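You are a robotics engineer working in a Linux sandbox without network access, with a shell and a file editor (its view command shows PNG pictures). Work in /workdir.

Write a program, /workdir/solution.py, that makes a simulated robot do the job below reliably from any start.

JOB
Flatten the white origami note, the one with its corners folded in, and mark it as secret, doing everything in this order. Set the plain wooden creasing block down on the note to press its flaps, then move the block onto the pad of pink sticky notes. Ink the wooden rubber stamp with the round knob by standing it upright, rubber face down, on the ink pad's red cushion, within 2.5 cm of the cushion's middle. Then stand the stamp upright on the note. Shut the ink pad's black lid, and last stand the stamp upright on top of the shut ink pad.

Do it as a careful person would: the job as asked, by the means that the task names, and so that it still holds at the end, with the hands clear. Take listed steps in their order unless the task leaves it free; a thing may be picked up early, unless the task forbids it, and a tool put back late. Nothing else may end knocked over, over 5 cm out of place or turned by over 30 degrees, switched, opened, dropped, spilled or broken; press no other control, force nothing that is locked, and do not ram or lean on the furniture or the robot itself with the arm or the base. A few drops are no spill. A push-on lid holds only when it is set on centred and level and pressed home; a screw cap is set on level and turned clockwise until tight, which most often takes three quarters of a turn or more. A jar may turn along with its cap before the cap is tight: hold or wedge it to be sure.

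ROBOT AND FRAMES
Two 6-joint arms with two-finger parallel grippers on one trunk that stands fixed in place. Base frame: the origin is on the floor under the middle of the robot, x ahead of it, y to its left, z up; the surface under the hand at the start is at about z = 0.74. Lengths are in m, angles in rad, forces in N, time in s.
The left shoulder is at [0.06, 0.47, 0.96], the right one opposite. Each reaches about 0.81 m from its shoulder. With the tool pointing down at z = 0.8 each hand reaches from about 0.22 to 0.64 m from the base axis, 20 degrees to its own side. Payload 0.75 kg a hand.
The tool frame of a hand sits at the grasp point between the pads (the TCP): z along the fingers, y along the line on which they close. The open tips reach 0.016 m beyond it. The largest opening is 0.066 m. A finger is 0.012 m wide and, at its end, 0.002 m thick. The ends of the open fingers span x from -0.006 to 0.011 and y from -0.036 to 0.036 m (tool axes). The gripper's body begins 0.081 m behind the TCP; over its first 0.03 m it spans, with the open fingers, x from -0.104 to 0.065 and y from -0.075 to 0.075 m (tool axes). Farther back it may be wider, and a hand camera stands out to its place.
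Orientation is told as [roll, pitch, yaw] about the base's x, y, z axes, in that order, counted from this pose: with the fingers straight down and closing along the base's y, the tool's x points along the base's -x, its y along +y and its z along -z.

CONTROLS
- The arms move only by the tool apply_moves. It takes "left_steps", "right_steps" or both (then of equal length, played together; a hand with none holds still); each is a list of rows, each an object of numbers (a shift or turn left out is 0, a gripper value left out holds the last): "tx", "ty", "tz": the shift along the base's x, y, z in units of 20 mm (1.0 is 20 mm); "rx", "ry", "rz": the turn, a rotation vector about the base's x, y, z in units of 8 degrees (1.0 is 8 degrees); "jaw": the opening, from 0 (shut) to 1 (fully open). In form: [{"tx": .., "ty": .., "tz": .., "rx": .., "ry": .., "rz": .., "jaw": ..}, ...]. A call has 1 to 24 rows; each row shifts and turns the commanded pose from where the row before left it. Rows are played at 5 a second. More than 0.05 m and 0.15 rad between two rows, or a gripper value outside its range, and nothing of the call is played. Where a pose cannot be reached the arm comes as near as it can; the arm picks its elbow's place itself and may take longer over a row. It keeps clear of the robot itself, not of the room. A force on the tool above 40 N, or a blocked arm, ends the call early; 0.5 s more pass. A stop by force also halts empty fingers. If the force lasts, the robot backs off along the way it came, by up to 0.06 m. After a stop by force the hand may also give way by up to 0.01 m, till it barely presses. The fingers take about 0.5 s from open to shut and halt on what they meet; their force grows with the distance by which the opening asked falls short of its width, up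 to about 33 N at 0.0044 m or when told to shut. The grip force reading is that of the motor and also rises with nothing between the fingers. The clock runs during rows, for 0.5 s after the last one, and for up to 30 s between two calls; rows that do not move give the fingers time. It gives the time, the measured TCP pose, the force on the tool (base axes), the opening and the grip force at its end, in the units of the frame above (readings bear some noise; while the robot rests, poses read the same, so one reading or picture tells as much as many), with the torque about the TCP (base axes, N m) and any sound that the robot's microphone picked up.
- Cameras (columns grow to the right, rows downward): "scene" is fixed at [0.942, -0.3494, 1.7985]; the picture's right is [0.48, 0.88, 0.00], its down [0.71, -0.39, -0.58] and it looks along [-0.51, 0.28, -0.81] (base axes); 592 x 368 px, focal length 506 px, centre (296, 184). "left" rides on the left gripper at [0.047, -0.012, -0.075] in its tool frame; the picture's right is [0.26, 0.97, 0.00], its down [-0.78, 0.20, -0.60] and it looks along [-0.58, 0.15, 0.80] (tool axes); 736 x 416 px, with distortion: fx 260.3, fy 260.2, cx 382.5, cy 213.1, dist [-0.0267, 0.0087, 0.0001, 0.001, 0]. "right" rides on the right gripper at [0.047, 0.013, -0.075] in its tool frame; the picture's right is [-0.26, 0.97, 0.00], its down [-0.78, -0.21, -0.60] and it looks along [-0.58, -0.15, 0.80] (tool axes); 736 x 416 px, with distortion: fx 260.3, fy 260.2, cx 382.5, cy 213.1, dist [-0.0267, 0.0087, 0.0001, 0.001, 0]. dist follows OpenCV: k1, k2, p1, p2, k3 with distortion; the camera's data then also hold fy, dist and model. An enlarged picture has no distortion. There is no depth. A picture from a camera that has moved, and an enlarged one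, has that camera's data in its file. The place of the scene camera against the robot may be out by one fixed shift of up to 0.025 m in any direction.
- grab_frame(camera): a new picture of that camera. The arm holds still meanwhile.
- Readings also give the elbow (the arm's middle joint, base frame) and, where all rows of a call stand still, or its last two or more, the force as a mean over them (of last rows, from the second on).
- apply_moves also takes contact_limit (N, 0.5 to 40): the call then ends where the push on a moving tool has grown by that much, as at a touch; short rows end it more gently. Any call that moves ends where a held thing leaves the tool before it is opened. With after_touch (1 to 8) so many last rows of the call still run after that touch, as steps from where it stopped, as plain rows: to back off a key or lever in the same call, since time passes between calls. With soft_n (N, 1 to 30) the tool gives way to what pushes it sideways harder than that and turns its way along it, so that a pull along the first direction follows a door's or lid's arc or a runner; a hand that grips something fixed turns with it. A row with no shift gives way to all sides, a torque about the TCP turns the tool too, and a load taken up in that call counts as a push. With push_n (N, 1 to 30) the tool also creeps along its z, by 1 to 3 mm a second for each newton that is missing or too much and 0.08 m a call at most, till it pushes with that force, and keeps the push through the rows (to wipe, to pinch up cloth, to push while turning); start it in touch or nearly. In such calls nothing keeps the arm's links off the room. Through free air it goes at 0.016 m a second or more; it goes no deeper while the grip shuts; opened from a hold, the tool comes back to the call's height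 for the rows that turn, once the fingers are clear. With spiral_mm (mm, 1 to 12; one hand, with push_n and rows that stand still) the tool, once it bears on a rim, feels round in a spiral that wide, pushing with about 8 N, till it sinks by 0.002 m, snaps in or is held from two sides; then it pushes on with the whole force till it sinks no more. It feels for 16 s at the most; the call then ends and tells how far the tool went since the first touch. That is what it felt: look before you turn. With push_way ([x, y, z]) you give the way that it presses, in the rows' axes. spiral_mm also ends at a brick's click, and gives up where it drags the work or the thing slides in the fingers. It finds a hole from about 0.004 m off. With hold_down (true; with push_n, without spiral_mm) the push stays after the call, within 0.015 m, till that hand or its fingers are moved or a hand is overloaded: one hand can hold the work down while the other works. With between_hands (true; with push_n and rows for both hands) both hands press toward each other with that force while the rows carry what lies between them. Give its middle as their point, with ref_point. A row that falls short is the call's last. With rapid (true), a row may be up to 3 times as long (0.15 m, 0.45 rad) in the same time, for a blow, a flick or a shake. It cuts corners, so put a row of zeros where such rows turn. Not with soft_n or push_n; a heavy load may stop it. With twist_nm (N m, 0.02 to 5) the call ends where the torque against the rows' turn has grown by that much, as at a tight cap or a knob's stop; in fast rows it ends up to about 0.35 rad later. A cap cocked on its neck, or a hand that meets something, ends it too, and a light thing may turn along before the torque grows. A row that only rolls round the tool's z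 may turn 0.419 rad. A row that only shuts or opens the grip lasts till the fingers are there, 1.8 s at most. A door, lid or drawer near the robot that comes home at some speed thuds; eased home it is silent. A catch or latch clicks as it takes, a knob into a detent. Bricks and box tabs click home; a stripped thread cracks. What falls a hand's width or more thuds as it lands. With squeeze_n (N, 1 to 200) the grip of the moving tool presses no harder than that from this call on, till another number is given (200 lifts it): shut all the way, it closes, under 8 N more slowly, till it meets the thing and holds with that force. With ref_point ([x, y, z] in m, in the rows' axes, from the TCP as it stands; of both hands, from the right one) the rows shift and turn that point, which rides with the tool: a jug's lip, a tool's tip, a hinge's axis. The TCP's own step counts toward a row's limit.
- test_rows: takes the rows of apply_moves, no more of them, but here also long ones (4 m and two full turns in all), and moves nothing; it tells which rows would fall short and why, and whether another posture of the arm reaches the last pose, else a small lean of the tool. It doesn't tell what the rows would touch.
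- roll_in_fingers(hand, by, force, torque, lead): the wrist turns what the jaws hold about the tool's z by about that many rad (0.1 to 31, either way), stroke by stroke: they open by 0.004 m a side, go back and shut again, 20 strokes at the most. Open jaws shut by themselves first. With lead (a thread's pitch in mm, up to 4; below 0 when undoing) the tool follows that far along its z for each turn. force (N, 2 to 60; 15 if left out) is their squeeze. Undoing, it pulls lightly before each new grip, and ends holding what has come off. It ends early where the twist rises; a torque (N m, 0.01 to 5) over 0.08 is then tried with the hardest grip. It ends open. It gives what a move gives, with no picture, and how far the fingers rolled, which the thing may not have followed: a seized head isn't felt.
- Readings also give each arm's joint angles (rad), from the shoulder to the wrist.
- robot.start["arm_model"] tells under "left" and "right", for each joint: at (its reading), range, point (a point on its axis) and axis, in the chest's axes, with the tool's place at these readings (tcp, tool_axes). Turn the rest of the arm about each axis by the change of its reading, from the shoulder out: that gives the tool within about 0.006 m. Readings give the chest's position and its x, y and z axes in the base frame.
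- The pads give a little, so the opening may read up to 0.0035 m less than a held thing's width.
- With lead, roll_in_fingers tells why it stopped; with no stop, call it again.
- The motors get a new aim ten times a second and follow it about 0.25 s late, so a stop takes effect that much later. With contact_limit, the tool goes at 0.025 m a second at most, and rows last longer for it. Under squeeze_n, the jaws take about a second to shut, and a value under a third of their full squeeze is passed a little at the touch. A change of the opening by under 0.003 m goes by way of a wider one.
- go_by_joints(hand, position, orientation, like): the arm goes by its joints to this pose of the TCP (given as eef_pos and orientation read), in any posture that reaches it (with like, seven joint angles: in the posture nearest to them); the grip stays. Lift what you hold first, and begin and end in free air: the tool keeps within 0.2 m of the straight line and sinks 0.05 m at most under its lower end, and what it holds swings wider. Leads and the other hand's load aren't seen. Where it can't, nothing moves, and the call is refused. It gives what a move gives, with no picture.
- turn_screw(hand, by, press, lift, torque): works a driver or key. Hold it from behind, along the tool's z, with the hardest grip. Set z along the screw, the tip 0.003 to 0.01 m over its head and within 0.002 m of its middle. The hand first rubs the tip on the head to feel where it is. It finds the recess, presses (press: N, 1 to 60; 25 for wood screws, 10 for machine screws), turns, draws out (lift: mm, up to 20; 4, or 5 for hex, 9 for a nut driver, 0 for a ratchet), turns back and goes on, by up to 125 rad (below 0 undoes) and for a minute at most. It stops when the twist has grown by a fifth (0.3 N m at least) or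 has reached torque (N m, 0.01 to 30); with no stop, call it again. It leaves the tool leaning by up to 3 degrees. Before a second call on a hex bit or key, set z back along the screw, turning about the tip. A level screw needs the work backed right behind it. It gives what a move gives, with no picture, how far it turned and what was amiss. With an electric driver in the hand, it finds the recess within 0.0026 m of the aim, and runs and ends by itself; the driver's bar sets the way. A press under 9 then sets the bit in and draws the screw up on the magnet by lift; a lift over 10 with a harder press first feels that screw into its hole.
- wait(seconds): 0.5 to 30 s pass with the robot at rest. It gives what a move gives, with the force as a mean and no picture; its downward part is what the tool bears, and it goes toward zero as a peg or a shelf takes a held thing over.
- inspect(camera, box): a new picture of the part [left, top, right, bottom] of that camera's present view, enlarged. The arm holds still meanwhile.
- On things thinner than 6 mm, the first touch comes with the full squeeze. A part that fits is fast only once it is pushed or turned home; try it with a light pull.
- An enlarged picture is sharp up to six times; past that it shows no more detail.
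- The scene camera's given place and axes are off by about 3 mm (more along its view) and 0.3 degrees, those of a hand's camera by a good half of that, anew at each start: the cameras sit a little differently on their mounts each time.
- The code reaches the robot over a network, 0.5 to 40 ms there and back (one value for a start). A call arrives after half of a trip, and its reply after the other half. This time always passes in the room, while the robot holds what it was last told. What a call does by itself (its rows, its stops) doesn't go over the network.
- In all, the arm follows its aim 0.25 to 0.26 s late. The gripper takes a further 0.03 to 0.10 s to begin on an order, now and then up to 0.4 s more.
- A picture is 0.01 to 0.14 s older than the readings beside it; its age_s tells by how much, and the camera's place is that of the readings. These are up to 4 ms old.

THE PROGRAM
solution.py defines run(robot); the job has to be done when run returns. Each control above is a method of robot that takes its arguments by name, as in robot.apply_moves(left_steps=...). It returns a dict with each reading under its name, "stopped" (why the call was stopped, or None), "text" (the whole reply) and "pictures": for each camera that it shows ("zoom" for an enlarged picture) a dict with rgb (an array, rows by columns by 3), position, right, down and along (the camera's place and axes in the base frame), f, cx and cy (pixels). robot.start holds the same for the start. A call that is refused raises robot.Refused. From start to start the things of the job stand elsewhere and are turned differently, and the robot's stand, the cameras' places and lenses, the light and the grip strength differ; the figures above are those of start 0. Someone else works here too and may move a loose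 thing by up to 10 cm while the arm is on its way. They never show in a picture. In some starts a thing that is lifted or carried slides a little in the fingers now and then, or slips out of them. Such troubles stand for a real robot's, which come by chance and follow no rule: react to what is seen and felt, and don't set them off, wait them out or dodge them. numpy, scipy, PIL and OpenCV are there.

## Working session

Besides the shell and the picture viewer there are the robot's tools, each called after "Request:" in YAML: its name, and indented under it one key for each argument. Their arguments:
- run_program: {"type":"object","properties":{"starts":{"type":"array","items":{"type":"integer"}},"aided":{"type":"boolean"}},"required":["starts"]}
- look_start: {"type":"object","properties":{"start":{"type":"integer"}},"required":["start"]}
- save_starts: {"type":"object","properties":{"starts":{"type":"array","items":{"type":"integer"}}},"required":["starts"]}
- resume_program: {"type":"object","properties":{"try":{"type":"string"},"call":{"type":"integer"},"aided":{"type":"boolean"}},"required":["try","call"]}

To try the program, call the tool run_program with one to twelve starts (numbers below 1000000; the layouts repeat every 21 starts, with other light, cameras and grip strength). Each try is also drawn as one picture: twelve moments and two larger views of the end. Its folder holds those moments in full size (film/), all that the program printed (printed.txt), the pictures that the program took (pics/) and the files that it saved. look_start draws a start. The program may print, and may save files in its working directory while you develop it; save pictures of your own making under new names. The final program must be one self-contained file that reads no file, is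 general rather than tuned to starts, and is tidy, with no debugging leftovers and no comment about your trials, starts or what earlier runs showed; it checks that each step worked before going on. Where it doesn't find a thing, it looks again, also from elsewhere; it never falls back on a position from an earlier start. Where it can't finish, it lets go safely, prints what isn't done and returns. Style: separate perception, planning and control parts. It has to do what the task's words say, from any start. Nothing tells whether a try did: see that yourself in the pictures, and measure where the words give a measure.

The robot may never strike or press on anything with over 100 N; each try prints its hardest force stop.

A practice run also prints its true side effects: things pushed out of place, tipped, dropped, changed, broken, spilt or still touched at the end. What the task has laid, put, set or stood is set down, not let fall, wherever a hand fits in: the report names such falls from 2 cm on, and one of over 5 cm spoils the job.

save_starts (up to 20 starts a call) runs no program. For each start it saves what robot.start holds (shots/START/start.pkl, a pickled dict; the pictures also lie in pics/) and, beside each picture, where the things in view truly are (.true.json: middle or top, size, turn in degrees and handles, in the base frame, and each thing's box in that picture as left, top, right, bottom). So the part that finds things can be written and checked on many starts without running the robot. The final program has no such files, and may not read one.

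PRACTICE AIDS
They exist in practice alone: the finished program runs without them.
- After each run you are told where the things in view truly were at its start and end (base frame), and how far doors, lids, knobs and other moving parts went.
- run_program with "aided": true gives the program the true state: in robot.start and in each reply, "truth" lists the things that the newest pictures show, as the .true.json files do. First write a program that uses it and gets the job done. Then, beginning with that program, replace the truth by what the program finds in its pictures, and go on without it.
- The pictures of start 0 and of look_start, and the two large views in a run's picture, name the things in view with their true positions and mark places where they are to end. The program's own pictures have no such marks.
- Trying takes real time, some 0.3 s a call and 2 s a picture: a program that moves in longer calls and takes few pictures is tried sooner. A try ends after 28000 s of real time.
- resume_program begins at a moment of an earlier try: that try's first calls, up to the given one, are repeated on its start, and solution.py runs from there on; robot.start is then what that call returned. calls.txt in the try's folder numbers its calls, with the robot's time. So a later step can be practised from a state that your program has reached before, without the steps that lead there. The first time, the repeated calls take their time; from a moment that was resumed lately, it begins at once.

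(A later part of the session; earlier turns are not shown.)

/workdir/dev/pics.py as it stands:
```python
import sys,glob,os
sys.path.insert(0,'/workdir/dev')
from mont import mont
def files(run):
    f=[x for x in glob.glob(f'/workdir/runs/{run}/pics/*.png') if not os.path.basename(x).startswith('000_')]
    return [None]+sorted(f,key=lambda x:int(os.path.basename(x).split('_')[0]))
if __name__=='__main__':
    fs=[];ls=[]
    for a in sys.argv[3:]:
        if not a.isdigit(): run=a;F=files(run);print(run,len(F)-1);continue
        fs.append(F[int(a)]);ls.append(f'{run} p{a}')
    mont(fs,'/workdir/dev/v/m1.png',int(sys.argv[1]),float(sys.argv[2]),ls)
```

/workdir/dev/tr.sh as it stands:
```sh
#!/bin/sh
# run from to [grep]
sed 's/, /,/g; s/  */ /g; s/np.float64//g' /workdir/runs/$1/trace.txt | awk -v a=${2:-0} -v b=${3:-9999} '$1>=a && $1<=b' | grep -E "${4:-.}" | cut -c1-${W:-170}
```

```bash
cd /workdir; dev/tr.sh 014_start1 30 190 | grep -v "^.*    mv l" | cut -c1-150 | awk 'NR<=110'
```

```text
 30.7 c26 p17 mv r by [35.1,-167.9,1.0] miss [-0.1,1.3,-1.8] 0.5 z 228.2 F [12.9,10.6,0.7] op 65.9
 30.7 c27 p18 CAL [0.82 0.78] {'left': [-0.6,0.0,-0.1,0.9,-0.9,3.1],'right': [-1.3,0.1,0.3,1.2,0.1,0.3]} [3.2,-4.0,-25.1,5.4,1.0,-2.1] 5s ['err [1.7,-
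 37.8 c28 p18 mv r by [-3.9,-161.8,33.7] miss [2.4,2.2,1.2] 0.6 z 261.2 F [12.9,3.1,2.0] op 65.9
 37.8 c32 p22 POT [2.0,-1.0] [56,31,60,63,64,65,56,65]
 37.8 c32 p22 CONS rubber stamp err [0.8,-1.7,-0.0] yaw 0 lean 0/0 False 0s
 37.8 c32 p22 CONS creasing block err [-1.2,-1.2,-0.0] yaw -1 lean 0/0 False 5s
 37.8 c34 p24 search_at (24,'sceneZ') note 0.96 (s0.92 f0.92 v0.47) err [-1.9,-1.2,-0.0] yaw -0 lean 0/None 
 37.8 c35 p25 search_at (25,'sceneZ') note 0.60 (s0.51 f0.96 v0.99) err [385.4,464.2,-0.0] yaw 62 lean 0/None UNSURE
 37.8 c36 p26 search_at (26,'sceneZ') note 0.60 (s0.51 f0.96 v0.99) err [385.4,464.2,-0.0] yaw 62 lean 0/None UNSURE
 37.8 c37 p27 search_at (27,'sceneZ') note 0.60 (s0.51 f0.96 v0.99) err [385.4,464.2,-0.0] yaw 62 lean 0/None UNSURE
 37.8 c39 p29 search_at (29,'sceneZ') note 0.96 (s0.92 f0.92 v0.47) err [-1.9,-1.2,-0.0] yaw -0 lean 0/None 
 37.8 c40 p30 search_at (30,'sceneZ') note 0.60 (s0.51 f0.96 v0.99) err [385.4,464.1,-0.0] yaw 62 lean 0/None UNSURE
 37.8 c41 p31 search_at (31,'sceneZ') note 0.60 (s0.51 f0.96 v0.99) err [385.4,464.1,-0.0] yaw 62 lean 0/None UNSURE
 37.8 c42 p32 search_at (32,'sceneZ') note 0.60 (s0.51 f0.96 v0.99) err [385.4,464.2,-0.0] yaw 62 lean 0/None UNSURE
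 53.6 c43 p32 mv l by [138.0,-208.6,-29.9] miss [-1.7,1.6,-0.2] 0.1 z 229.8 F [-20.9,13.5,-6.8] op 65.9
 53.6 c46 p35 search_at (35,'sceneZ') note 0.96 (s0.92 f0.93 v0.46) err [-1.9,-1.1,-0.0] yaw -0 lean 0/None 
 53.6 c47 p36 search_at (36,'sceneZ') note 0.60 (s0.51 f0.96 v0.99) err [385.4,464.2,-0.0] yaw 62 lean 0/None UNSURE
 53.6 c48 p37 search_at (37,'sceneZ') note 0.60 (s0.51 f0.96 v0.99) err [385.4,464.2,-0.0] yaw 62 lean 0/None UNSURE
 53.6 c49 p38 search_at (38,'sceneZ') note 0.60 (s0.51 f0.96 v0.99) err [385.4,464.2,-0.0] yaw 62 lean 0/None UNSURE
 53.6 c50 p39 search_at (39,'leftZ') note 0.84 (s0.80 f0.81 v0.50) err [-1.1,-0.7,0.0] yaw -0 lean 0/None 
 53.6 c51 p40 search_at (40,'leftZ') note 0.84 (s0.80 f0.81 v0.50) err [-1.2,-1.0,0.0] yaw -0 lean 0/None 
 53.6 c52 p41 search_at (41,'leftZ') note 0.83 (s0.79 f0.81 v0.50) err [-1.3,-1.0,0.0] yaw -0 lean 0/None 
 53.6 c53 p42 search_at (42,'leftZ') note 0.86 (s0.82 f0.92 v0.44) err [367.5,388.3,-0.0] yaw 107 lean 0/None 
 64.0 c54 p42 mv l by [-316.6,-188.7,0.2] miss [0.1,0.2,-0.6] 0.4 z 229.4 F [-6.2,21.1,-7.0] op 65.9
 64.0 c57 p45 search_at (45,'sceneZ') note 0.97 (s0.93 f0.93 v0.46) err [-1.9,-1.0,-0.0] yaw -0 lean 0/None 
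 64.0 c58 p46 search_at (46,'sceneZ') note 0.60 (s0.51 f0.96 v0.99) err [385.4,464.2,-0.0] yaw 62 lean 0/None UNSURE
 64.0 c59 p47 search_at (47,'sceneZ') note 0.60 (s0.51 f0.96 v0.99) err [385.4,464.2,-0.0] yaw 62 lean 0/None UNSURE
 64.0 c60 p48 search_at (48,'sceneZ') note 0.60 (s0.51 f0.96 v0.99) err [385.4,464.2,-0.0] yaw 62 lean 0/None UNSURE
 64.0 c61 p49 search_at (49,'leftZ') note 0.97 (s0.93 f0.91 v0.52) err [2.7,3.9,0.0] yaw -1 lean 0/None 
 69.4 c62 p49 mv l by [90.7,147.2,0.6] miss [0.5,-1.5,0.5] 0.3 z 230.5 F [9.6,-15.1,2.5] op 65.9
 69.4 c65 p52 search_at (52,'sceneZ') note 0.97 (s0.93 f0.93 v0.46) err [-1.9,-1.1,-0.0] yaw -0 lean 0/None 
 69.4 c66 p53 search_at (53,'sceneZ') note 0.60 (s0.51 f0.96 v0.99) err [385.3,464.3,-0.0] yaw 62 lean 0/None UNSURE
 69.4 c67 p54 search_at (54,'sceneZ') note 0.60 (s0.51 f0.96 v0.99) err [385.4,464.2,-0.0] yaw 62 lean 0/None UNSURE
 69.4 c68 p55 search_at (55,'sceneZ') note 0.60 (s0.51 f0.96 v0.99) err [385.4,464.2,-0.0] yaw 62 lean 0/None UNSURE
 69.4 c69 p56 search_at (56,'leftZ') note 0.94 (s0.91 f0.86 v0.37) err [1.1,1.8,0.0] yaw -1 lean 0/None 
 69.4 c70 p57 search_at (57,'leftZ') note 0.47 (s0.41 f0.80 v0.80) err [321.3,454.3,0.0] yaw -73 lean 0/None UNSURE
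 69.4 c71 p58 search_at (58,'leftZ') note 0.42 (s0.35 f0.91 v0.74) err [338.4,444.6,-0.0] yaw -78 lean 0/None UNSURE
 69.4 c72 p59 search_at (59,'leftZ') note 0.47 (s0.40 f0.80 v0.80) err [321.7,454.6,0.0] yaw -73 lean 0/None UNSURE
 77.6 c73 p59 mv l by [85.4,250.7,29.5] miss [0.1,0.5,-0.2] 0.4 z 259.8 F [-13.4,1.2,-7.5] op 65.9
 81.1 c74 p59 mv r by [173.9,145.4,-32.9] miss [-1.0,-1.7,-0.8] 0.6 z 229.2 F [-18.8,-9.0,-5.4] op 65.9
 81.1 c77 p62 search_at (62,'sceneZ') note 0.82 (s0.75 f0.87 v0.79) err [-1.3,-1.3,0.0] yaw -1 lean 0/None 
 81.1 c77 p62 track (60,'right') note 0.91 (s0.88 f0.89 v0.39) err [2.6,0.9,-0.3] yaw 0 lean 0/None 
 81.1 c79 p64 search_at (64,'sceneZ') notes 0.94 (s0.85 f0.93 v0.99) err [2.5,2.9,-0.0] yaw 0 lean 0/0 
 81.1 c81 p66 PLAN creasing block -> folded note right cost 7.8 tilt 36 side -20 
 105.0 c82 p66 mv r by [-194.9,-0.4,-109.2] miss [1.2,1.8,-0.6] 0.7 z 119.4 F [2.8,2.2,4.5] op 65.9
 105.0 c83 p67 track (67,'right') block 0.72 (s0.65 f0.75 v0.99) err [-0.2,-3.9,-4.0] yaw -3 lean 0/0 UNSURE
 105.0 c85 p69 track (69,'sceneZ') block 1.02 (s0.97 f0.92 v0.54) err [-0.7,-1.8,-0.0] yaw -1 lean 0/0 
 105.0 c85 p69 track (67,'right') block 0.72 (s0.65 f0.74 v0.99) err [-0.2,-4.0,-3.9] yaw -3 lean 0/0 UNSURE
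 106.6 c86 p69 mv r by [-4.0,-19.4,-52.0] miss [-0.2,-0.6,0.1] 0.3 z 67.5 F [1.0,1.5,4.7] op 65.9
 106.6 c87 p70 track (70,'right') block 0.92 (s0.84 f0.89 v0.99) err [0.1,-5.2,-3.7] yaw -2 lean 0/0 
 107.8 c88 p70 jaw r 0.05 -> 49.9 0.1 drift [-0.1,-1.4,-0.8]
 109.6 c89 p70 mv r by [1.4,-1.7,-38.0] miss [-0.3,1.0,1.0] 0.5 z 29.7 F [-6.8,-6.8,6.4] op 49.9
 109.6 c90 p71 track (71,'right') block 0.84 (s0.79 f0.66 v0.75) err [-0.6,-5.0,-2.9] yaw -0 lean 0/0 
 111.0 c91 p71 jaw r 0.039 -> 39.4 0.0 drift [0.4,0.2,-1.7]
 112.3 c92 p71 GRIP 0.0
 114.1 c93 p71 mv r by [-1.3,-0.3,37.9] miss [-1.3,0.5,-1.3] 0.6 z 71.3 F [10.0,9.1,-8.8] op 0.0
 114.1 c93 p71 PRINT Trying again,as the creasing block is not held properly.
 115.4 c94 p71 mv r by [0.0,0.0,48.7] miss [0.3,1.0,-0.5] 0.5 z 119.5 F [-1.1,-0.5,-9.8] op 0.0
 116.9 c95 p71 jaw r 0.066 -> 65.9 0.2 drift [0.3,0.3,0.8]
 116.9 c98 p74 search_at (74,'sceneZ') block 0.99 (s0.95 f0.87 v0.49) err [-1.1,-1.5,-0.0] yaw -1 lean 0/0 
 116.9 c98 p74 search_at (74,'sceneZ') block 0.92 (s0.88 f0.86 v0.48) err [5.5,-9.9,15.8] yaw 99 lean 113/0 T 
 116.9 c99 p75 search_at (75,'sceneZ') block 0.64 (s0.61 f0.30 v0.99) err [-18.8,-122.6,0.0] yaw 66 lean 0/0 UNSURE
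 116.9 c99 p75 search_at (75,'sceneZ') block 0.38 (s0.35 f0.30 v0.99) err [-22.8,-125.1,24.0] yaw -0 lean 180/0 T UNSURE
 116.9 c100 p76 search_at (76,'sceneZ') block 0.20 (s0.19 f0.29 v0.62) err [208.6,148.1,-0.0] yaw 51 lean 0/0 UNSURE
 116.9 c100 p76 search_at (76,'sceneZ') block 0.23 (s0.21 f0.34 v0.69) err [182.6,104.2,24.0] yaw 0 lean 180/0 T UNSURE
 116.9 c101 p77 search_at (77,'sceneZ') block 0.37 (s0.33 f0.46 v0.99) err [398.4,429.6,-0.0] yaw -176 lean 0/0 UNSURE
 116.9 c101 p77 search_at (77,'sceneZ') block 0.36 (s0.32 f0.43 v0.99) err [410.6,417.7,17.0] yaw 4 lean 90/0 T UNSURE
 122.8 c102 p77 mv r by [24.8,-124.0,139.7] miss [0.9,-1.5,2.0] 0.3 z 262.0 F [13.2,4.0,3.4] op 65.9
 122.8 c104 p79 search_at (79,'sceneZ') block 0.99 (s0.95 f0.86 v0.49) err [-1.1,-1.5,-0.0] yaw -1 lean 0/0 
 122.8 c104 p79 search_at (79,'sceneZ') block 0.91 (s0.87 f0.85 v0.48) err [5.5,-10.0,15.8] yaw 99 lean 113/0 T 
 122.8 c105 p80 search_at (80,'sceneZ') block 0.65 (s0.62 f0.30 v0.99) err [-18.7,-122.6,0.0] yaw 66 lean 0/0 UNSURE
 122.8 c105 p80 search_at (80,'sceneZ') block 0.56 (s0.53 f0.33 v0.99) err [-27.2,-131.4,17.0] yaw -86 lean 90/0 T UNSURE
 122.8 c106 p81 search_at (81,'sceneZ') block 0.07 (s0.15 f0.21 v0.27) err [45.4,192.7,0.0] yaw -163 lean 0/0 UNSURE
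 122.8 c106 p81 search_at (81,'sceneZ') block 0.09 (s0.15 f0.22 v0.31) err [58.4,183.4,17.0] yaw 12 lean 90/0 T UNSURE
 122.8 c107 p82 search_at (82,'sceneZ') block 0.24 (s0.22 f0.30 v0.46) err [189.5,149.4,-0.0] yaw -146 lean 0/0 UNSURE
 122.8 c107 p82 search_at (82,'sceneZ') block 0.21 (s0.18 f0.33 v0.66) err [183.9,102.5,24.0] yaw 0 lean 180/0 T UNSURE
 129.3 c108 p82 mv l by [139.2,-211.2,-31.0] miss [-3.4,-0.3,-1.1] 0.6 z 228.9 F [-20.8,13.0,-7.1] op 65.9
 129.3 c111 p85 search_at (85,'sceneZ') block 0.99 (s0.95 f0.86 v0.49) err [-1.0,-1.6,-0.0] yaw -1 lean 0/0 
 129.3 c111 p85 search_at (85,'sceneZ') block 0.91 (s0.87 f0.85 v0.48) err [5.5,-10.1,15.8] yaw 99 lean 113/0 T 
 129.3 c112 p86 search_at (86,'sceneZ') block 0.66 (s0.65 f0.29 v0.99) err [-18.4,-122.6,0.0] yaw 66 lean 0/0 UNSURE
 129.3 c112 p86 search_at (86,'sceneZ') block 0.38 (s0.35 f0.30 v0.99) err [-23.0,-124.5,24.0] yaw -0 lean 180/0 T UNSURE
 129.3 c113 p87 search_at (87,'sceneZ') block 0.06 (s0.16 f0.19 v0.27) err [44.0,188.8,0.0] yaw -162 lean 0/0 UNSURE
 129.3 c113 p87 search_at (87,'sceneZ') block 0.06 (s0.15 f0.16 v0.52) err [57.5,214.3,15.8] yaw 6 lean 113/0 T UNSURE
 129.3 c114 p88 search_at (88,'sceneZ') block 0.23 (s0.22 f0.29 v0.45) err [189.6,149.4,-0.0] yaw -146 lean 0/0 UNSURE
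 129.3 c114 p88 search_at (88,'sceneZ') block 0.20 (s0.17 f0.41 v0.63) err [183.0,147.4,15.8] yaw 25 lean 113/0 T UNSURE
 129.3 c115 p89 search_at (89,'leftZ') block 1.00 (s0.94 f0.58 v0.99) err [-0.4,0.9,-0.0] yaw -1 lean 0/0 
 129.3 c115 p89 track (83,'left') block 0.94 (s0.87 f0.70 v0.99) err [0.3,-2.4,-0.0] yaw 1 lean 0/0 
 129.3 c116 p90 PLAN creasing block -> folded note right cost 12.7 tilt 36 side 20 
 154.4 c117 p90 mv l by [-138.2,209.8,31.1] miss [1.8,-1.3,0.1] 0.3 z 260.1 F [14.8,-3.7,1.5] op 65.9
 161.5 c119 p90 mv r by [-4.5,130.4,-144.0] miss [1.2,1.5,-3.9] 0.7 z 116.1 F [12.4,11.0,-5.4] op 65.9
 161.5 c120 p91 track (91,'right') block 1.06 (s0.98 f0.78 v0.99) err [-3.4,-2.8,-1.4] yaw -1 lean 0/0 
 162.9 c121 p91 mv r by [-9.6,-19.1,-50.0] miss [-0.6,-0.1,0.6] 0.4 z 66.7 F [1.7,2.6,5.3] op 65.9
 162.9 c122 p92 track (92,'right') block 1.07 (s0.99 f0.80 v0.99) err [-3.6,-4.3,-2.0] yaw -1 lean 0/0 
 164.2 c123 p92 jaw r 0.05 -> 49.9 0.0 drift [-0.0,-0.4,-0.2]
 165.9 c124 p92 mv r by [0.6,-1.1,-36.1] miss [-0.5,0.9,1.1] 0.3 z 31.5 F [-7.5,-5.4,6.5] op 49.9
 165.9 c125 p93 track (93,'right') block 1.05 (s0.97 f0.78 v0.99) err [-2.8,-4.8,-1.6] yaw -1 lean 0/0 
 167.3 c126 p93 jaw r 0.039 -> 39.0 0.0 drift [0.8,-0.4,-1.4]
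 168.7 c127 p93 GRIP 25.0
 169.7 c128 p93 EVENT [] stopped in row 3 (right hand): the held thing left the tool; the commanded pose is now the measured one
 169.7 c128 p93 PRINT Trying again,as the right arm was stopped: stopped in row 3 (right hand): the held thing left the tool; the commanded pose is no
 171.3 c129 p93 mv r by [0.0,0.0,75.3] miss [2.3,1.8,-1.8] 0.0 z 118.2 F [-0.1,-0.9,-7.9] op 0.0
 172.8 c130 p93 jaw r 0.066 -> 65.9 0.1 drift [0.0,1.0,1.2]
 172.8 c133 p96 search_at (96,'sceneZ') block 0.23 (s0.22 f0.37 v0.45) err [183.1,162.9,-0.0] yaw -137 lean 0/0 UNSURE
 172.8 c133 p96 search_at (96,'sceneZ') block 0.26 (s0.23 f0.36 v0.74) err [176.2,116.8,24.0] yaw 0 lean 180/0 T UNSURE
 172.8 c134 p97 search_at (97,'sceneZ') block 0.24 (s0.22 f0.37 v0.45) err [182.9,162.8,-0.0] yaw -137 lean 0/0 UNSURE
 172.8 c134 p97 search_at (97,'sceneZ') block 0.24 (s0.22 f0.37 v0.69) err [175.7,117.1,24.0] yaw -0 lean 180/0 T UNSURE
 172.8 c135 p98 search_at (98,'sceneZ') block 0.69 (s0.67 f0.30 v0.99) err [-25.5,-109.7,0.0] yaw 75 lean 0/0 UNSURE
 172.8 c135 p98 search_at (98,'sceneZ') block 0.39 (s0.36 f0.30 v0.99) err [-29.7,-112.2,24.0] yaw -0 lean 180/0 T UNSURE
 172.8 c136 p99 search_at (99,'sceneZ') block 0.96 (s0.92 f0.81 v0.44) err [-1.1,-1.5,-0.0] yaw -1 lean 0/0 
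 172.8 c136 p99 search_at (99,'sceneZ') block 0.90 (s0.87 f0.79 v0.44) err [4.2,-10.4,15.8] yaw -99 lean 113/0 T 
```

```bash
cd /workdir; cat src/b_perception.py | sed -n '330,684p'
```

```text
    if other is None:
        return True
    core = np.vstack([(solid.corners + solid.middle) / 2 for solid in solids_of(SHAPES[name], pose)])
    core = core[view.shows(core, world.solids(without=(name, NOTE)))]
    return (len(core) > 0 and view.colour_at("wood", view.project(core)[None]).mean() > 0.25
            and (other not in world.poses or gap(world.poses[other], pose) > 0.03))


def search_at(view, world, name, place, spread=RESTING, toppled=False):
    """Look for a thing, turned any way, around a place."""
    _, _, radius, step = SEARCH[name]
    angles = np.arange(0, 360 if toppled else SYMMETRY.get(name, 360), step) * DEG
    level = world.support(place[:3, 3])[1] if name in (STAMP, BLOCK) else DESK_Z
    guesses = [(world.shape(name), shift(*place[:2, 3], level) @ turn(Z, angle) @ rest)
               for angle in angles for rest in resting_poses(name, toppled)]
    found = best_resting_fit(view, guesses, world.solids(without=(name, NOTE)), radius, spread)
    if 0.4 < found.score < CONVINCING:
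        found = track(view, world, name, spread, found.pose)
    return found if plausible(view, world, name, found.pose) else replace(found, support=found.support / 2)


def search(view, world, name, spread=RESTING, toppled=False):
    """Sightings of a thing anywhere in the work area, the likeliest first."""
    found = []
    for place in colour_patches(view, world, name):
        found.append(search_at(view, world, name, place, spread, toppled))
        if found[-1].score > 0.97 and name not in (STAMP, BLOCK):
            break
    return sorted(found, key=lambda sighting: -sighting.score)


def consensus(views, world, name):
    """The pose of a thing on which most views agree; None unless two of them do."""
    solids = world.solids(without=(name, NOTE))

    def votes(pose):
        found = [refine(view.suited_to(pose[:3, 3]), world.shape(name), pose, solids, RESTING) for view in views]
        return sum(sighting.score for sighting in found if sighting.sure and gap(sighting.pose, pose) < 0.012)

    rated = [(votes(world.poses[name]), world.poses[name])] if name in world.poses else [(0, None)]
    if rated[0][0] < 2.5:
        rated += [(votes(sighting.pose), sighting.pose) for view in views
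                  for sighting in search(view, world, name)[:2] if sighting.sure]
    most, pose = max(rated, key=lambda entry: entry[0])
    return pose if most > 2 * SURE else None


def find_in_hand(view, world, name, tool, grasp):
    """Look for a held thing; `grasp` is the tool's pose in the thing's frame as last known."""
    view = view.suited_to(carry(tool, [0, 0, 0.02]))
    shape, ranked = world.shape(name), []
    swings = np.arange(-90, 91, 7.5) if name == STAMP else np.arange(-30, 31, 7.5)
    for swing, roll, slide in product(swings, (0,) if name == STAMP else (-12, 0, 12), (0, 0.005, 0.01)):
        pose = tool @ shift(0, 0, slide) @ turn(Y, swing * DEG) @ turn(X, roll * DEG) @ inv(grasp)
        matches = match_edges(view, shape, pose, [], 5, 70)
        ranked.append((matches.weights.sum() * matches.fill / 70 - 0.001 * abs(swing), pose))
    ranked.sort(key=lambda entry: -entry[0])
    spread = (0.006, 0.0015, 0.006, 0.05 if name == STAMP else 0.2, 0.3, 0.1)
    guesses = [tool @ inv(grasp)] + [pose for _, pose in ranked[:4]]
    return max((refine(view, shape, pose, [], spread, tool, (9, 7, 5, 4, 3, 3)) for pose in guesses),
               key=lambda sighting: sighting.score)


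def pot_evidence(view, feet):
    """For each foot point, how clearly the view shows the rim and the sides of a pencil pot standing there."""
    toward = np.arctan2(*(view.eye - feet)[:, 1::-1].T)[:, None]
    rim, front = np.linspace(0, 2 * np.pi, 20, endpoint=False), np.linspace(-1.1, 1.1, 5)
    side = np.arccos(np.minimum(POT_RADIUS / norm((view.eye - feet)[:, :2], axis=1), 1))[:, None]
    angles = toward + np.hstack([np.tile(np.r_[rim, front], (len(feet), 1)), side * np.repeat([-1, 1], 4)])
    heights = POT_HEIGHT * np.r_[np.ones(20), np.zeros(5), np.tile([0.2, 0.4, 0.6, 0.8], 2)]
    around = np.stack([np.cos(angles), np.sin(angles), np.zeros_like(angles)], axis=-1)
    points = feet[:, None] + (POT_RADIUS - 0.001) * around + heights[:, None] * [0, 0, 1]
    tangents = np.cross([0, 0, 1], around)
    tangents[:, 25:] = 0, 0, 1
    pixels = view.project(points).reshape(-1, 2)
    normals = (view.project(points + 0.001 * tangents).reshape(-1, 2) - pixels)[:, ::-1] * [1, -1]
    direction = np.round(np.arctan2(normals[:, Y], normals[:, X]) / np.pi * EDGE_DIRECTIONS).astype(int)
    slack = 2 * int(0.002 * view.scale(feet.mean(0))) + 3
    edges = np.array([cv2.GaussianBlur(cv2.dilate(layer, np.ones((slack, slack))), (3, 3), 0) for layer in view.edges])
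    edges -= 0.5 * np.roll(edges, EDGE_DIRECTIONS // 2, 0)
    column, row = np.clip(np.round(pixels), 0, view.size - 1).astype(int).T
    strength = np.minimum(edges[direction % EDGE_DIRECTIONS, row, column], 0.35).reshape(angles.shape) / 0.35
    shown = view.shows(feet + [0, 0, POT_HEIGHT], []) * view.frames(points).mean(1)
    return (strength * view.frames(points)).mean(1) * (shown > 0), shown


def find_pencil_pot(views, world):
    """The pose of the one tall obstacle on the desk; None if there is none."""
    feet = work_grid(0.005, DESK_Z).reshape(-1, 3)
    for pose in world.poses.values():
        feet = feet[norm(feet[:, :2] - pose[:2, 3], axis=1) > 0.045]
    strength, shown = np.sum([pot_evidence(view, feet) for view in views], axis=0)
    scores = (strength + 0.2) / (shown + 1)
    return shift(*feet[scores.argmax()]) if scores.max() > 0.3 else None


def seen_through(view, points):
    """Whether the view shows nothing but plain background at each point and close around it."""
    width = 2 * int(0.008 * view.scale(points.mean(0))) + 1
    busy = cv2.blur((view.edges.max(0) > 0.5).astype(np.float32), (width, width))
    column, row = np.clip(np.round(view.project(points)), 0, view.size - 1).astype(int).T
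    return view.shows(points, []) & (busy[row, column] < 0.04)


def pot_solids(views, pose):
    """The pot, and the room taken by every way of leaning out of it that no view rules out for a pencil."""
    heights = np.linspace(POT_HEIGHT, PENCIL_HEIGHT, 12)
    pencil = np.column_stack([0.49 * heights - 0.023, np.zeros_like(heights), heights])
    pencils = spread_over(pose @ turn(Z, np.arange(0, 360, 10) * DEG), pencil)
    ruled_out = np.any([seen_through(view, pencils.reshape(-1, 3)).reshape(len(pencils), -1).mean(1) > 0.4
                        for view in views], axis=0)
    points = (pencils if ruled_out.all() else pencils[~ruled_out])[:, [0, -1]].reshape(-1, 1, 3)
    return [lathe(((POT_RADIUS, 0), (POT_RADIUS, POT_HEIGHT)), 12).moved(pose),
            Convex((points + slab(0.008, 0.008, -0.004, 0.004).corners).reshape(-1, 3))]


@dataclass
class Shot:
    """A picture as it was taken: the camera's name, its pose by the readings, and both arms' state."""
    camera: str
    view: View
    read_pose: np.ndarray
    postures: dict
    openings: dict


class Calibration:
    """The zero errors of the arms' joints and the error in the scene camera's pose."""
    JOINT_SPREAD = np.array([2, 1, 1.5, 4, 4, 4]) * DEG
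    SCENE_SPREAD = np.array([0.015, 0.015, 0.015, 0.005, 0.005, 0.005])
    PLAY = np.array([0.0015, 0.0015, 0.0015, 0.004, 0.004, 0.004])

    def __init__(self, chains):
        self.chains = chains
        self.offsets = {side: np.zeros(6) for side in chains}
        self.scene_error = np.zeros(6)
        self.doubt = 0.025

    def correction(self, side, posture):
        """Takes a pose on a hand from where it is read to where it is."""
        true, read = self.chains[side].tool([posture + self.offsets[side], posture])
        return true @ inv(read)

    def camera_pose(self, shot):
        if shot.camera == "scene":
            return shot.read_pose @ twist(self.scene_error)
        return self.correction(shot.camera, shot.postures[shot.camera]) @ shot.read_pose

    def view(self, shot):
        """The shot's view, with the camera and the robot where they truly are."""
        shot.view.pose = self.camera_pose(shot)
        shot.view.robot_parts = []
        for side, chain in self.chains.items():
            solids = chain.solids(shot.postures[side] + self.offsets[side], shot.openings[side])
            own = side == shot.camera
            shot.view.robot_parts += [solid.grown(0.002 if own else self.doubt) for solid in solids]
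        return shot.view

    def fit(self, shots, world):
        """Adjust the errors and the things' poses till all pictures agree; gives each arm's agreement."""
        for side in self.chains:
            own = [shot for shot in shots if shot.camera == side]
            rated = []
            for offsets in [self._offsets_from(shot, world) for shot in own]:
                self.offsets[side] = offsets
                rated.append((np.mean([self._agreement(shot, world) for shot in own]), offsets))
            self.offsets[side] = max(rated, key=lambda entry: entry[0])[1]
        for reach in (12, 8, 5, 3):
            self._adjust(shots, world, reach)
        self.doubt = 0.008
        return {side: np.mean([self._agreement(shot, world) for shot in shots if shot.camera == side])
                for side in self.chains}

    @staticmethod
    def _layout(view, world):
        """All things before a camera, as one shape in the base frame."""
        return [(colour, [solid.moved(pose) for solid in solids]) for name, pose in world.poses.items()
                if view.frames(pose[:3, 3], border=-150) for colour, solids in world.shape(name)]

    def _agreement(self, shot, world):
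        view = self.view(shot)
        layout = self._layout(view, world)
        if not layout:
            return 0.0
        found = refine(view, layout, np.eye(4), [], self.PLAY * 2, view.pose, (8, 5, 3), 300)
        return found.support * ramp(found.fill, 0.1, 0.4)

    def _offsets_from(self, shot, world):
        """Joint errors that make one hand picture agree with the layout."""
        side, posture = shot.camera, shot.postures[shot.camera]
        self.offsets[side] = np.zeros(6)
        view, tool = self.view(shot), self.chains[side].tool(posture)
        layout = self._layout(view, world)
        if not layout:
            return np.zeros(6)
        wrist = tool @ shift(0, 0, -self.chains[side].hand)
        swing, roll = np.arange(-12, 12.1, 1) * DEG, np.arange(-16, 16.1, 1) * DEG
        poses = (wrist @ turn(Z, roll[:, None, None]) @ turn(X, swing[:, None]) @ turn(Y, swing) @ inv(wrist))
        poses = poses.reshape(-1, 4, 4)
        scores = np.zeros(len(poses))
        for colour, points, normals in outline(view, layout, np.eye(4), 160):
            scores += outline_evidence(view, colour, view.project(spread_over(poses, points)).swapaxes(0, 1), normals, 4)
        guesses = []
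        for _ in range(4):
            guesses.append(poses[scores.argmax()])
            scores[abs(poses - guesses[-1])[:, :3, :3].max((1, 2)) < 3.5 * DEG] = -np.inf
        found = max((refine(view, layout, pose, [], LOOSE, tool, (14, 11, 8, 6, 4, 3), 300) for pose in guesses),
                    key=lambda sighting: sighting.support * sighting.shown * sighting.fill)
        offsets = self.chains[side].solve(inv(found.pose) @ tool) - posture
        return np.clip(offsets, -4 * self.JOINT_SPREAD, 4 * self.JOINT_SPREAD)

    def _adjust(self, shots, world, reach):
        """One round of a joint least-squares fit to the edges within so many pixels of the outlines."""
        sides, poses = list(self.chains), dict(world.poses)
        matched = []
        for shot in shots:
            view, seen = self.view(shot), {}
            for name, pose in poses.items():
                if view.frames(pose[:3, 3], border=-150):
                    matches = match_edges(view, world.shape(name), pose, world.solids(without=(name, NOTE)), reach, 60)
                    if matches.fill > 0.2 and matches.weights.sum() > 0.5 * len(matches.weights) + 3:
                        seen[name] = matches
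            matched.append(seen)

        def misses(values):
            errors = values[3 * len(poses):].reshape(-1, 6)
            for (name, pose), (x, y, yaw) in zip(poses.items(), values.reshape(-1, 3)):
                world.poses[name] = shift(x, y, 0) @ pose @ turn(Z, yaw)
            self.scene_error, self.offsets = errors[0].copy(), dict(zip(sides, errors[1:3].copy()))
            rows = [errors[0] / self.SCENE_SPREAD, errors[1:3] / self.JOINT_SPREAD, errors[3:] / self.PLAY]
            for shot, seen, play in zip(shots, matched, errors[3:]):
                shot.view.pose = self.camera_pose(shot) @ twist(play * (shot.camera != "scene"))
                for name, matches in seen.items():
                    pixels = matches.misses(shot.view, world.poses[name])
                    rows.append(matches.weights * np.arcsinh(4 * pixels / reach) * reach / 8)
            return np.concatenate([row.ravel() for row in rows])

        start = np.concatenate([np.zeros(3 * len(poses)), self.scene_error, *self.offsets.values(),
                                np.zeros(6 * len(shots))])
        misses(least_squares(misses, start, x_scale=0.01, max_nfev=3).x)


ZOOM_FIELD = {NOTE: 0.32, PAD: 0.2, STICKY: 0.14, STAMP: 0.14, BLOCK: 0.14, POT: 0.22}
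LID_ANGLES = np.r_[0, 30:181:10] * DEG


class Eyes:
    """Keeps the world in step with what the cameras show."""

    def __init__(self, rig, world):
        self.shoot, self.calibration, self.world = rig.shoot, rig.calibration, world

    def view(self, camera):
        return self.calibration.view(self.shoot(camera))

    def zoom(self, shot, name, pose):
        """An enlarged picture of a thing's place in a shot."""
        view, middle = self.calibration.view(shot), carry(pose, [0, 0, 0.025])
        height = np.clip(view.scale(middle) * ZOOM_FIELD[name], view.size[Y] / 6, view.size[Y])
        half = view.size * height / view.size[Y] / 2
        centre = np.clip(view.project(middle), half, view.size - half)
        return self.shoot(shot.camera, np.append(centre - half, centre + half))

    def confirm(self, view, name, spread=RESTING):
        """Whether the view shows a thing about where it should be; if so, its pose is brought up to date."""
        if name not in self.world.poses:
            return False
        sighting = track(view, self.world, name, spread)
        if sighting.sure:
            self.world.poses[name] = sighting.pose
        return sighting.sure

    def seek(self, shot, name, upright=False):
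        """Search a shot for a thing and check the likely places enlarged. Gives the enlargement that shows it."""
        view, best, proof = self.calibration.view(shot), Sighting(None, 0, 0, 0), None
        lies = (False, True) if name in (BLOCK, STAMP) and not upright else (False,)
        for candidate in search(view, self.world, name)[:4]:
            if best.score < CONVINCING and candidate.score > 0.25:
                closer = self.zoom(shot, name, candidate.pose)
                for toppled in lies:
                    found = search_at(self.calibration.view(closer), self.world, name, candidate.pose, toppled=toppled)
                    if found.score - 0.05 * toppled > best.score and found.shown > 0.55:
                        best, proof = found, closer
                    if best.score > 1:
                        break
        if not best.sure:
            return None
        self.world.poses[name] = best.pose
        return proof

    def cross_check(self, shots):
        """Find the pencil pot, and keep only those places of the wooden things on which the shots agree."""
        views = [self.calibration.view(shot) for shot in shots]
        pot = find_pencil_pot(views, self.world)
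        if pot is not None:
            closer = self.calibration.view(self.zoom(self.shoot("scene"), POT, pot @ shift(0, 0, 0.08)))
            self.world.clutter = pot_solids(views + [closer], pot)
        for name in (STAMP, BLOCK):
            self.world.poses[name] = consensus(views, self.world, name)
            if self.world.poses[name] is None:
                del self.world.poses[name]

    def locate(self, name, side=None):
        """Find a thing, first by a hand's camera if one is near. False if no camera shows it from where it stands."""
        if name == NOTE and name in self.world.poses:
            self.read_note_colour()
        near = self.shoot(side) if side else None
        if near and self.confirm(self.calibration.view(near), name, NEAR_HAND):
            return True
        scene = self.shoot("scene")
        known = self.world.poses.get(name)
        found = (known is not None and self.confirm(self.calibration.view(self.zoom(scene, name, known)), name)
                 or self.seek(scene, name) or near and self.seek(near, name))
        if found and near:
            self.confirm(self.calibration.view(near), name, NEAR_HAND)
        return bool(found)

    def review(self, without=()):
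        """Find again whatever the scene camera no longer shows at its place."""
        view = self.view("scene")
        for name, pose in list(self.world.poses.items()):
            if name not in without:
                seen = refine(view, self.world.shape(name), pose, self.world.solids(without=(name, NOTE)), RESTING)
                if seen.shown > 0.4 and (not seen.sure or gap(seen.pose, pose) > 0.008):
                    self.locate(name)

    def in_hand(self, side, name, tool, grasp):
        """The tool's pose in the frame of the thing that it holds."""
        sighting = find_in_hand(self.view(side), self.world, name, tool, grasp)
        return inv(sighting.pose) @ tool if sighting.sure else grasp

    def read_lid(self, side):
        """Bring the lid's angle up to date; False if it cannot be seen."""
        pose, solids = self.world.settled(PAD), self.world.solids(without=(PAD, NOTE))
        views = [self.view(side), self.calibration.view(self.zoom(self.shoot("scene"), PAD, pose))]
        scores = np.array([[refine(view.suited_to(pose[:3, 3]), pad_shape(angle), pose, solids, RESTING,
                                   reaches=(14, 10, 7, 5, 3)).score for view in views] for angle in LID_ANGLES])
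        best = scores.sum(1).argmax()
        if scores[best].max() > SURE:
            self.world.lid_angle = LID_ANGLES[best]
        return scores[best].max() > SURE

    def read_note_colour(self):
        """See whether the note has taken the ink's colour."""
        view, spots = self.view("scene"), carry(self.world.poses[NOTE], NOTE_SHEET.skin(0.02))
        spots = spots[view.shows(spots, self.world.solids(without=(NOTE,)))]
        if len(spots) > 10:
            self.world.note_colour = max(("white", "inked"),
                                         key=lambda colour: view.colour_at(colour, view.project(spots)[None]).sum())

    def bare_desk(self, spots):
        """For each spot, the share of its surroundings that the scene camera shows as bare desk."""
        view = self.view("scene")
        around = spots[:, None] + [(x, y, 0) for x, y in product(np.linspace(-0.05, 0.05, 7), repeat=2)]
        return (view.colour_at("desk", view.project(around)) * view.frames(around)).mean(1)
```

```bash
cd /workdir; cat src/a_geometry.py
```

```text
"""Press the origami note flat, stamp it and put block and stamp away.

Parts: geometry and shapes, kinematics, perception, planning, control, and the job itself.
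Poses are 4 x 4 matrices in the base frame; lengths are in m, angles in rad.
"""
from dataclasses import dataclass, field, replace
from functools import cached_property, lru_cache, partial
from itertools import product

import cv2
import numpy as np
from numpy.linalg import inv, norm
from scipy.optimize import least_squares
from scipy.spatial import ConvexHull
from scipy.spatial.transform import Rotation

BLOCK, STAMP, NOTE, STICKY, PAD = "creasing block", "rubber stamp", "folded note", "sticky notes", "ink pad"
POT = "pencil pot"
THINGS = (NOTE, PAD, STICKY, STAMP, BLOCK)
DESK_Z = 0.74
WORK_AREA = ((0.17, 0.76), (-0.52, 0.40))
DEG = np.pi / 180
X, Y, Z = 0, 1, 2


class Setback(Exception):
    """A step went wrong in a way that a fresh look and another attempt may mend."""


class Impossible(Exception):
    """The job cannot be finished."""


# ======================================================================================
# Geometry and shapes
# ======================================================================================

def turn(axis, angle):
    """Pose (or stack of poses) turned about a coordinate axis."""
    angle = np.asarray(angle, float)
    pose = np.broadcast_to(np.eye(4), angle.shape + (4, 4)).copy()
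    i, j = (axis + 1) % 3, (axis + 2) % 3
    pose[..., i, i] = pose[..., j, j] = np.cos(angle)
    pose[..., j, i] = np.sin(angle)
    pose[..., i, j] = -np.sin(angle)
    return pose


def shift(x, y, z):
    pose = np.eye(4)
    pose[:3, 3] = x, y, z
    return pose


def twist(step):
    """Pose from three shifts and a rotation vector."""
    pose = shift(*step[:3])
    pose[:3, :3] = cv2.Rodrigues(np.array(step[3:], float))[0]
    return pose


def carry(pose, points):
    """Points given in a pose's frame, in the outer frame."""
    return np.asarray(points) @ pose[:3, :3].T + pose[:3, 3]


def spread_over(poses, points):
    """The points as carried by each of a stack of poses."""
    return points @ np.swapaxes(poses[:, :3, :3], 1, 2) + poses[:, None, :3, 3]


def turn_between(start, end):
    return Rotation.from_matrix(end[:3, :3] @ start[:3, :3].T).as_rotvec()


def gap(first, second):
    """Level distance between two poses."""
    return norm(first[:2, 3] - second[:2, 3])


def differ(first, second, distance, angle):
    return norm(first[:3, 3] - second[:3, 3]) > distance or norm(turn_between(first, second)) > angle


def lean(pose):
    """Angle between a pose's z and the vertical."""
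    return np.arccos(np.clip(pose[..., 2, 2], -1, 1))


def spun(pose, angle):
    """A pose turned about the vertical through its origin."""
    middle = shift(*pose[:3, 3])
    return middle @ turn(Z, angle) @ inv(middle) @ pose


def ramp(value, zero, one):
    return np.clip((value - zero) / (one - zero), 0, 1)


class Convex:
    """A convex solid, as corners and bounding planes."""

    def __init__(self, corners, planes=None):
        self.corners = np.asarray(corners, float)
        if planes is None:
            planes = np.unique(ConvexHull(self.corners).equations.round(6), axis=0)
        self.planes = planes
        self.middle = (self.corners.min(0) + self.corners.max(0)) / 2
        self.radius = norm(self.corners - self.middle, axis=1).max()

    def moved(self, pose):
        return Convex(carry(pose, self.corners), self.planes @ inv(pose))

    def grown(self, margin):
        solid = Convex(self.corners, self.planes - [0, 0, 0, margin])
        solid.radius += 2 * margin
        return solid

    def distance(self, points):
        """Lower bound of each point's distance; negative inside."""
        return (points @ self.planes[:, :3].T + self.planes[:, 3]).max(-1)

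    def hides(self, eye, points):
        """Whether the solid lies between the eye and each point."""
        at_eye = self.planes[:, :3] @ eye + self.planes[:, 3]
        fall = at_eye - (points @ self.planes[:, :3].T + self.planes[:, 3]) + 1e-12
        crossing = at_eye / fall
        enter = np.where(fall > 0, crossing, 0).max(1)
        leave = np.where(fall < 0, crossing, 1).min(1)
        return np.maximum(enter, 0) < np.minimum(leave, 0.9995)

    def skin(self, spacing):
        """Points spread over the surface, corners included."""
        points = []
        for triangle in self.corners[ConvexHull(self.corners).simplices]:
            n = int(np.ceil(2 * norm(triangle - np.roll(triangle, 1, 0), axis=1).max() / spacing))
            shares = [(i, j, n - i - j) for i in range(n + 1) for j in range(n + 1 - i)]
            points.append(np.array(shares) @ triangle / n)
        points = np.vstack(points)
        _, kept = np.unique(np.round(points / spacing), axis=0, return_index=True)
        return np.vstack([self.corners, points[kept]])


def box(xs, ys, zs):
    return Convex(list(product(xs, ys, zs)))


def slab(length, width, bottom, top):
    return box((-length / 2, length / 2), (-width / 2, width / 2), (bottom, top))


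def lathe(profile, sides=16):
    """Solid of revolution about z from (radius, height) pairs."""
    angles = np.arange(sides) * 2 * np.pi / sides
    return Convex([(r * np.cos(a), r * np.sin(a), z) for r, z in profile for a in angles])


# A shape is a list of (colour, solids) layers, with its origin in the middle of its underside.
KNOB_HEIGHT = 0.0575
STICKY_TOP, CUSHION_TOP, LID_TOP, NOTE_TOP = 0.010, 0.013, 0.016, 0.001
HINGE = shift(0, 0.037, 0.008)
LID_OPEN = 100 * DEG
POT_RADIUS, POT_HEIGHT, PENCIL_HEIGHT = 0.03, 0.095, 0.17

BLOCK_SECTION = ((-0.017, 0), (0.017, 0), (0.017, 0.021), (0.014, 0.024), (-0.0055, 0.024), (-0.008, 0.0215))
KNOB_PROFILE = ((0.007, 0.035), (0.0133, 0.05), (0.0149, 0.055), (0.0149, 0.06), (0.0133, 0.065),
                (0.0095, 0.07), (0.003, 0.074))
NOTE_HALF = ((0.1397, -0.054, 0), (0.1397, 0, 0), (0.1397, -0.001, 0.009), (0.0317, 0.108, 0))
SHAPES = {
    BLOCK: [("wood", [Convex([(x, y, z) for x in (-0.0425, 0.0425) for y, z in BLOCK_SECTION])])],
    STAMP: [("wood", [slab(0.059, 0.0275, 0.003, 0.016), lathe(((0.009, 0.016), (0.007, 0.035))),
                      lathe(KNOB_PROFILE)])],
    STICKY: [("pink", [slab(0.076, 0.076, 0, STICKY_TOP)])],
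}
NOTE_SHEET = Convex([(side * x, y, z) for side in (-1, 1) for x, y, z in NOTE_HALF])
FLAP_TIP = 0.034  # the note's corner flaps cover what lies beyond this x, on the side of positive y
LID = slab(0.112, 0.075, 0.008, LID_TOP)
PLATFORM = box((-0.2, 0.172), (-0.62, 0.62), (0.77, 0.832))


def lid_pose(angle):
    """Where the shut lid's frame goes, in the pad's frame, when the lid is opened by an angle."""
    return HINGE @ turn(X, -angle) @ inv(HINGE)


@lru_cache(maxsize=None)
def pad_shape(lid_angle):
    opened = lid_pose(lid_angle)
    return [("black", [slab(0.11, 0.072, 0, 0.008), LID.moved(opened)]),
            ("red", [slab(0.097, 0.058, 0.009, CUSHION_TOP)]),
            ("red", [slab(0.06, 0.02, LID_TOP + 0.0002, LID_TOP + 0.0004).moved(opened)])]


def solids_of(shape, pose):
    return [solid.moved(pose) for _, solids in shape for solid in solids]


@lru_cache(maxsize=None)
def resting_poses(name, toppled):
    """The ways in which a thing lies on a level surface at the origin."""
    if not toppled:
        return [np.eye(4)]
    tips = {STAMP: [turn(Z, half) @ tip @ turn(Z, -half) for tip in (turn(X, 89 * DEG), turn(Y, 110 * DEG))
                    for half in (0, np.pi)],
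            BLOCK: [turn(X, angle * DEG) for angle in (-90, 113, 180)]}
    poses = []
    for tip in tips.get(name, []):
        corners = np.vstack([solid.corners for solid in solids_of(SHAPES[name], tip)])
        x, y, _ = (corners.min(0) + corners.max(0)) / 2
        poses.append(shift(-x, -y, -corners[:, Z].min()) @ tip)
    return poses


def nearest_rest(name, pose):
    return max(resting_poses(name, False) + resting_poses(name, True), key=lambda rest: rest[Z, :3] @ pose[Z, :3])


FULL_OPENING = 0.066
TIP_REACH = 0.016
FINGER_SECTIONS = ((TIP_REACH, -0.006, 0.006, 0.003), (-0.045, -0.02, 0.02, 0.036), (-0.081, -0.02, 0.02, 0.034))
HAND_BODY = [box((-0.03, 0.03), (-0.075, 0.075), (-0.112, -0.081)),
             box((-0.104, -0.03), (-0.024, 0.024), (-0.145, -0.081)),
             box((-0.035, 0.035), (-0.035, 0.035), (-0.22, -0.112))]
HAND_CAMERA = box((0.03, 0.065), (-0.03, 0.03), (-0.105, -0.066))


@lru_cache(maxsize=None)
def fingers(opening_mm):
    """The two fingers in the tool frame."""
    return [Convex([(x, side * (opening_mm / 2000 + y), z) for z, low, high, thickness in FINGER_SECTIONS
                    for x in (low, high) for y in (0, thickness)]) for side in (-1, 1)]


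@dataclass
class World:
    """What is known about the desk."""
    poses: dict = field(default_factory=dict)
    lid_angle: float = LID_OPEN
    note_colour: str = "white"
    clutter: list = field(default_factory=list)

    def shape(self, name):
        if name == NOTE:
            return [(self.note_colour, [NOTE_SHEET])]
        return pad_shape(self.lid_angle) if name == PAD else SHAPES[name]

    def solids(self, without=()):
        things = [solid for name, pose in self.poses.items() if name not in without
                  for solid in solids_of(self.shape(name), pose)]
        return things + self.clutter + [PLATFORM]

    def support(self, point):
        """The thing (None: the desk) that bears what stands over a point, and the height of its top."""
        pad_top = CUSHION_TOP if self.lid_angle > 0 else LID_TOP
        for name, top in ((PAD, pad_top), (STICKY, STICKY_TOP), (NOTE, NOTE_TOP)):
            if name in self.poses:
                x, y, _ = carry(inv(self.poses[name]), point)
                if self.shape(name)[0][1][0].distance(np.array([x, y, 0])) < 1e-5:
                    return name, DESK_Z + top
        return None, DESK_Z

    def settled(self, name):
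        """A thing's pose, lying as it can rest and at the height of what bears it."""
        pose = self.poses[name]
        rest = nearest_rest(name, pose)
        x_axis, _, _, place = (pose @ inv(rest))[:3].T
        level = self.support(place)[1] if name in (STAMP, BLOCK) else DESK_Z
        return shift(*place[:2], level) @ turn(Z, np.arctan2(x_axis[Y], x_axis[X])) @ rest


# ======================================================================================
# Kinematics
# ======================================================================================

TOOL_DOWN = np.diag([-1.0, 1.0, -1.0, 1.0])
FLANGE = turn(Y, -np.pi / 2) @ TOOL_DOWN
MOVING_JOINTS = [0, 1, 3, 4, 5, 6]


class Chain:
    """One arm's links. A posture holds waist, shoulder, elbow, forearm roll, wrist bend and wrist roll."""

    def __init__(self, model, chest):
        point, axis, tcp = np.array(model["point"]), np.array(model["axis"]), np.array(model["tcp"])
        upper, fore, hand = point[3] - point[1], point[5] - point[3], tcp - point[5]
        self.shoulder = point[1] + chest
        self.upper, self.fore, self.hand = norm(upper), norm(fore), norm(hand)
        self.signs = np.sign([axis[0, Z], 1, 1, axis[4] @ fore, 1, axis[6] @ hand])
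        self.crank = np.arctan2(upper @ np.cross(axis[1], [0, 0, 1]), upper[Z]) - model["at"][1]
        self.limits = np.sort(np.array(model["range"])[MOVING_JOINTS] * self.signs[:, None], axis=1)

    def posture(self, readings):
        return np.array(readings)[MOVING_JOINTS] * self.signs

    def links(self, posture):
        """Poses of the upper arm (along its z), the forearm (along its x) and the tool."""
        q = np.moveaxis(np.asarray(posture), -1, 0)
        upper = shift(*self.shoulder) @ turn(Z, q[0]) @ turn(Y, q[1] + self.crank)
        fore = upper @ shift(0, 0, self.upper) @ turn(Y, q[2] - self.crank - np.pi / 2)
        wrist = fore @ shift(self.fore, 0, 0) @ turn(X, q[3]) @ turn(Y, q[4]) @ turn(X, q[5])
        return upper, fore, wrist @ shift(self.hand, 0, 0) @ FLANGE

    def tool(self, posture):
        return self.links(posture)[2]

    def wrist(self, tool):
        """The wrist's centre, counted from the shoulder."""
        return tool[..., :3, 3] - self.hand * tool[..., :3, Z] - self.shoulder

    def solve(self, tool):
        """The posture, elbow up and wrist bent forward, that comes nearest to a tool pose."""
        x, y, z = np.moveaxis(self.wrist(tool), -1, 0)
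        span = np.clip(np.sqrt(x * x + y * y + z * z), 0.05, self.upper + self.fore - 0.004)
        at_shoulder = np.arccos((self.upper ** 2 + span ** 2 - self.fore ** 2) / (2 * self.upper * span))
        at_elbow = np.arccos((self.upper ** 2 + self.fore ** 2 - span ** 2) / (2 * self.upper * self.fore))
        waist = np.arctan2(y, x)
        shoulder = np.arctan2(np.hypot(x, y), z) - at_shoulder - self.crank
        elbow = np.pi - at_elbow + self.crank
        rest = turn(Y, np.pi / 2 - shoulder - elbow) @ turn(Z, -waist) @ tool @ FLANGE.T
        return np.stack([waist, shoulder, elbow, np.arctan2(rest[..., 1, 0], -rest[..., 2, 0]),
                         np.arccos(np.clip(rest[..., 0, 0], -1, 1)),
                         np.arctan2(rest[..., 0, 1], rest[..., 0, 2])], axis=-1)

    def solids(self, posture, opening):
        """Fingers, hand and arm links as solids."""
        upper, fore, tool = self.links(posture)
        thick = (-0.035, 0.035)
        return ([solid.moved(tool) for solid in fingers(round(opening * 1000)) + HAND_BODY]
                + [box(thick, thick, (-0.1, self.upper + 0.03)).moved(upper),
                   box((-0.03, self.fore + 0.02), thick, thick).moved(fore)])
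```

```bash
cd /workdir/dev; python3 replay.py 2 1.0 014_start1 24 69 71 93 >/dev/null 2>&1; ls v/m1.png
```

```text
v/m1.png
```

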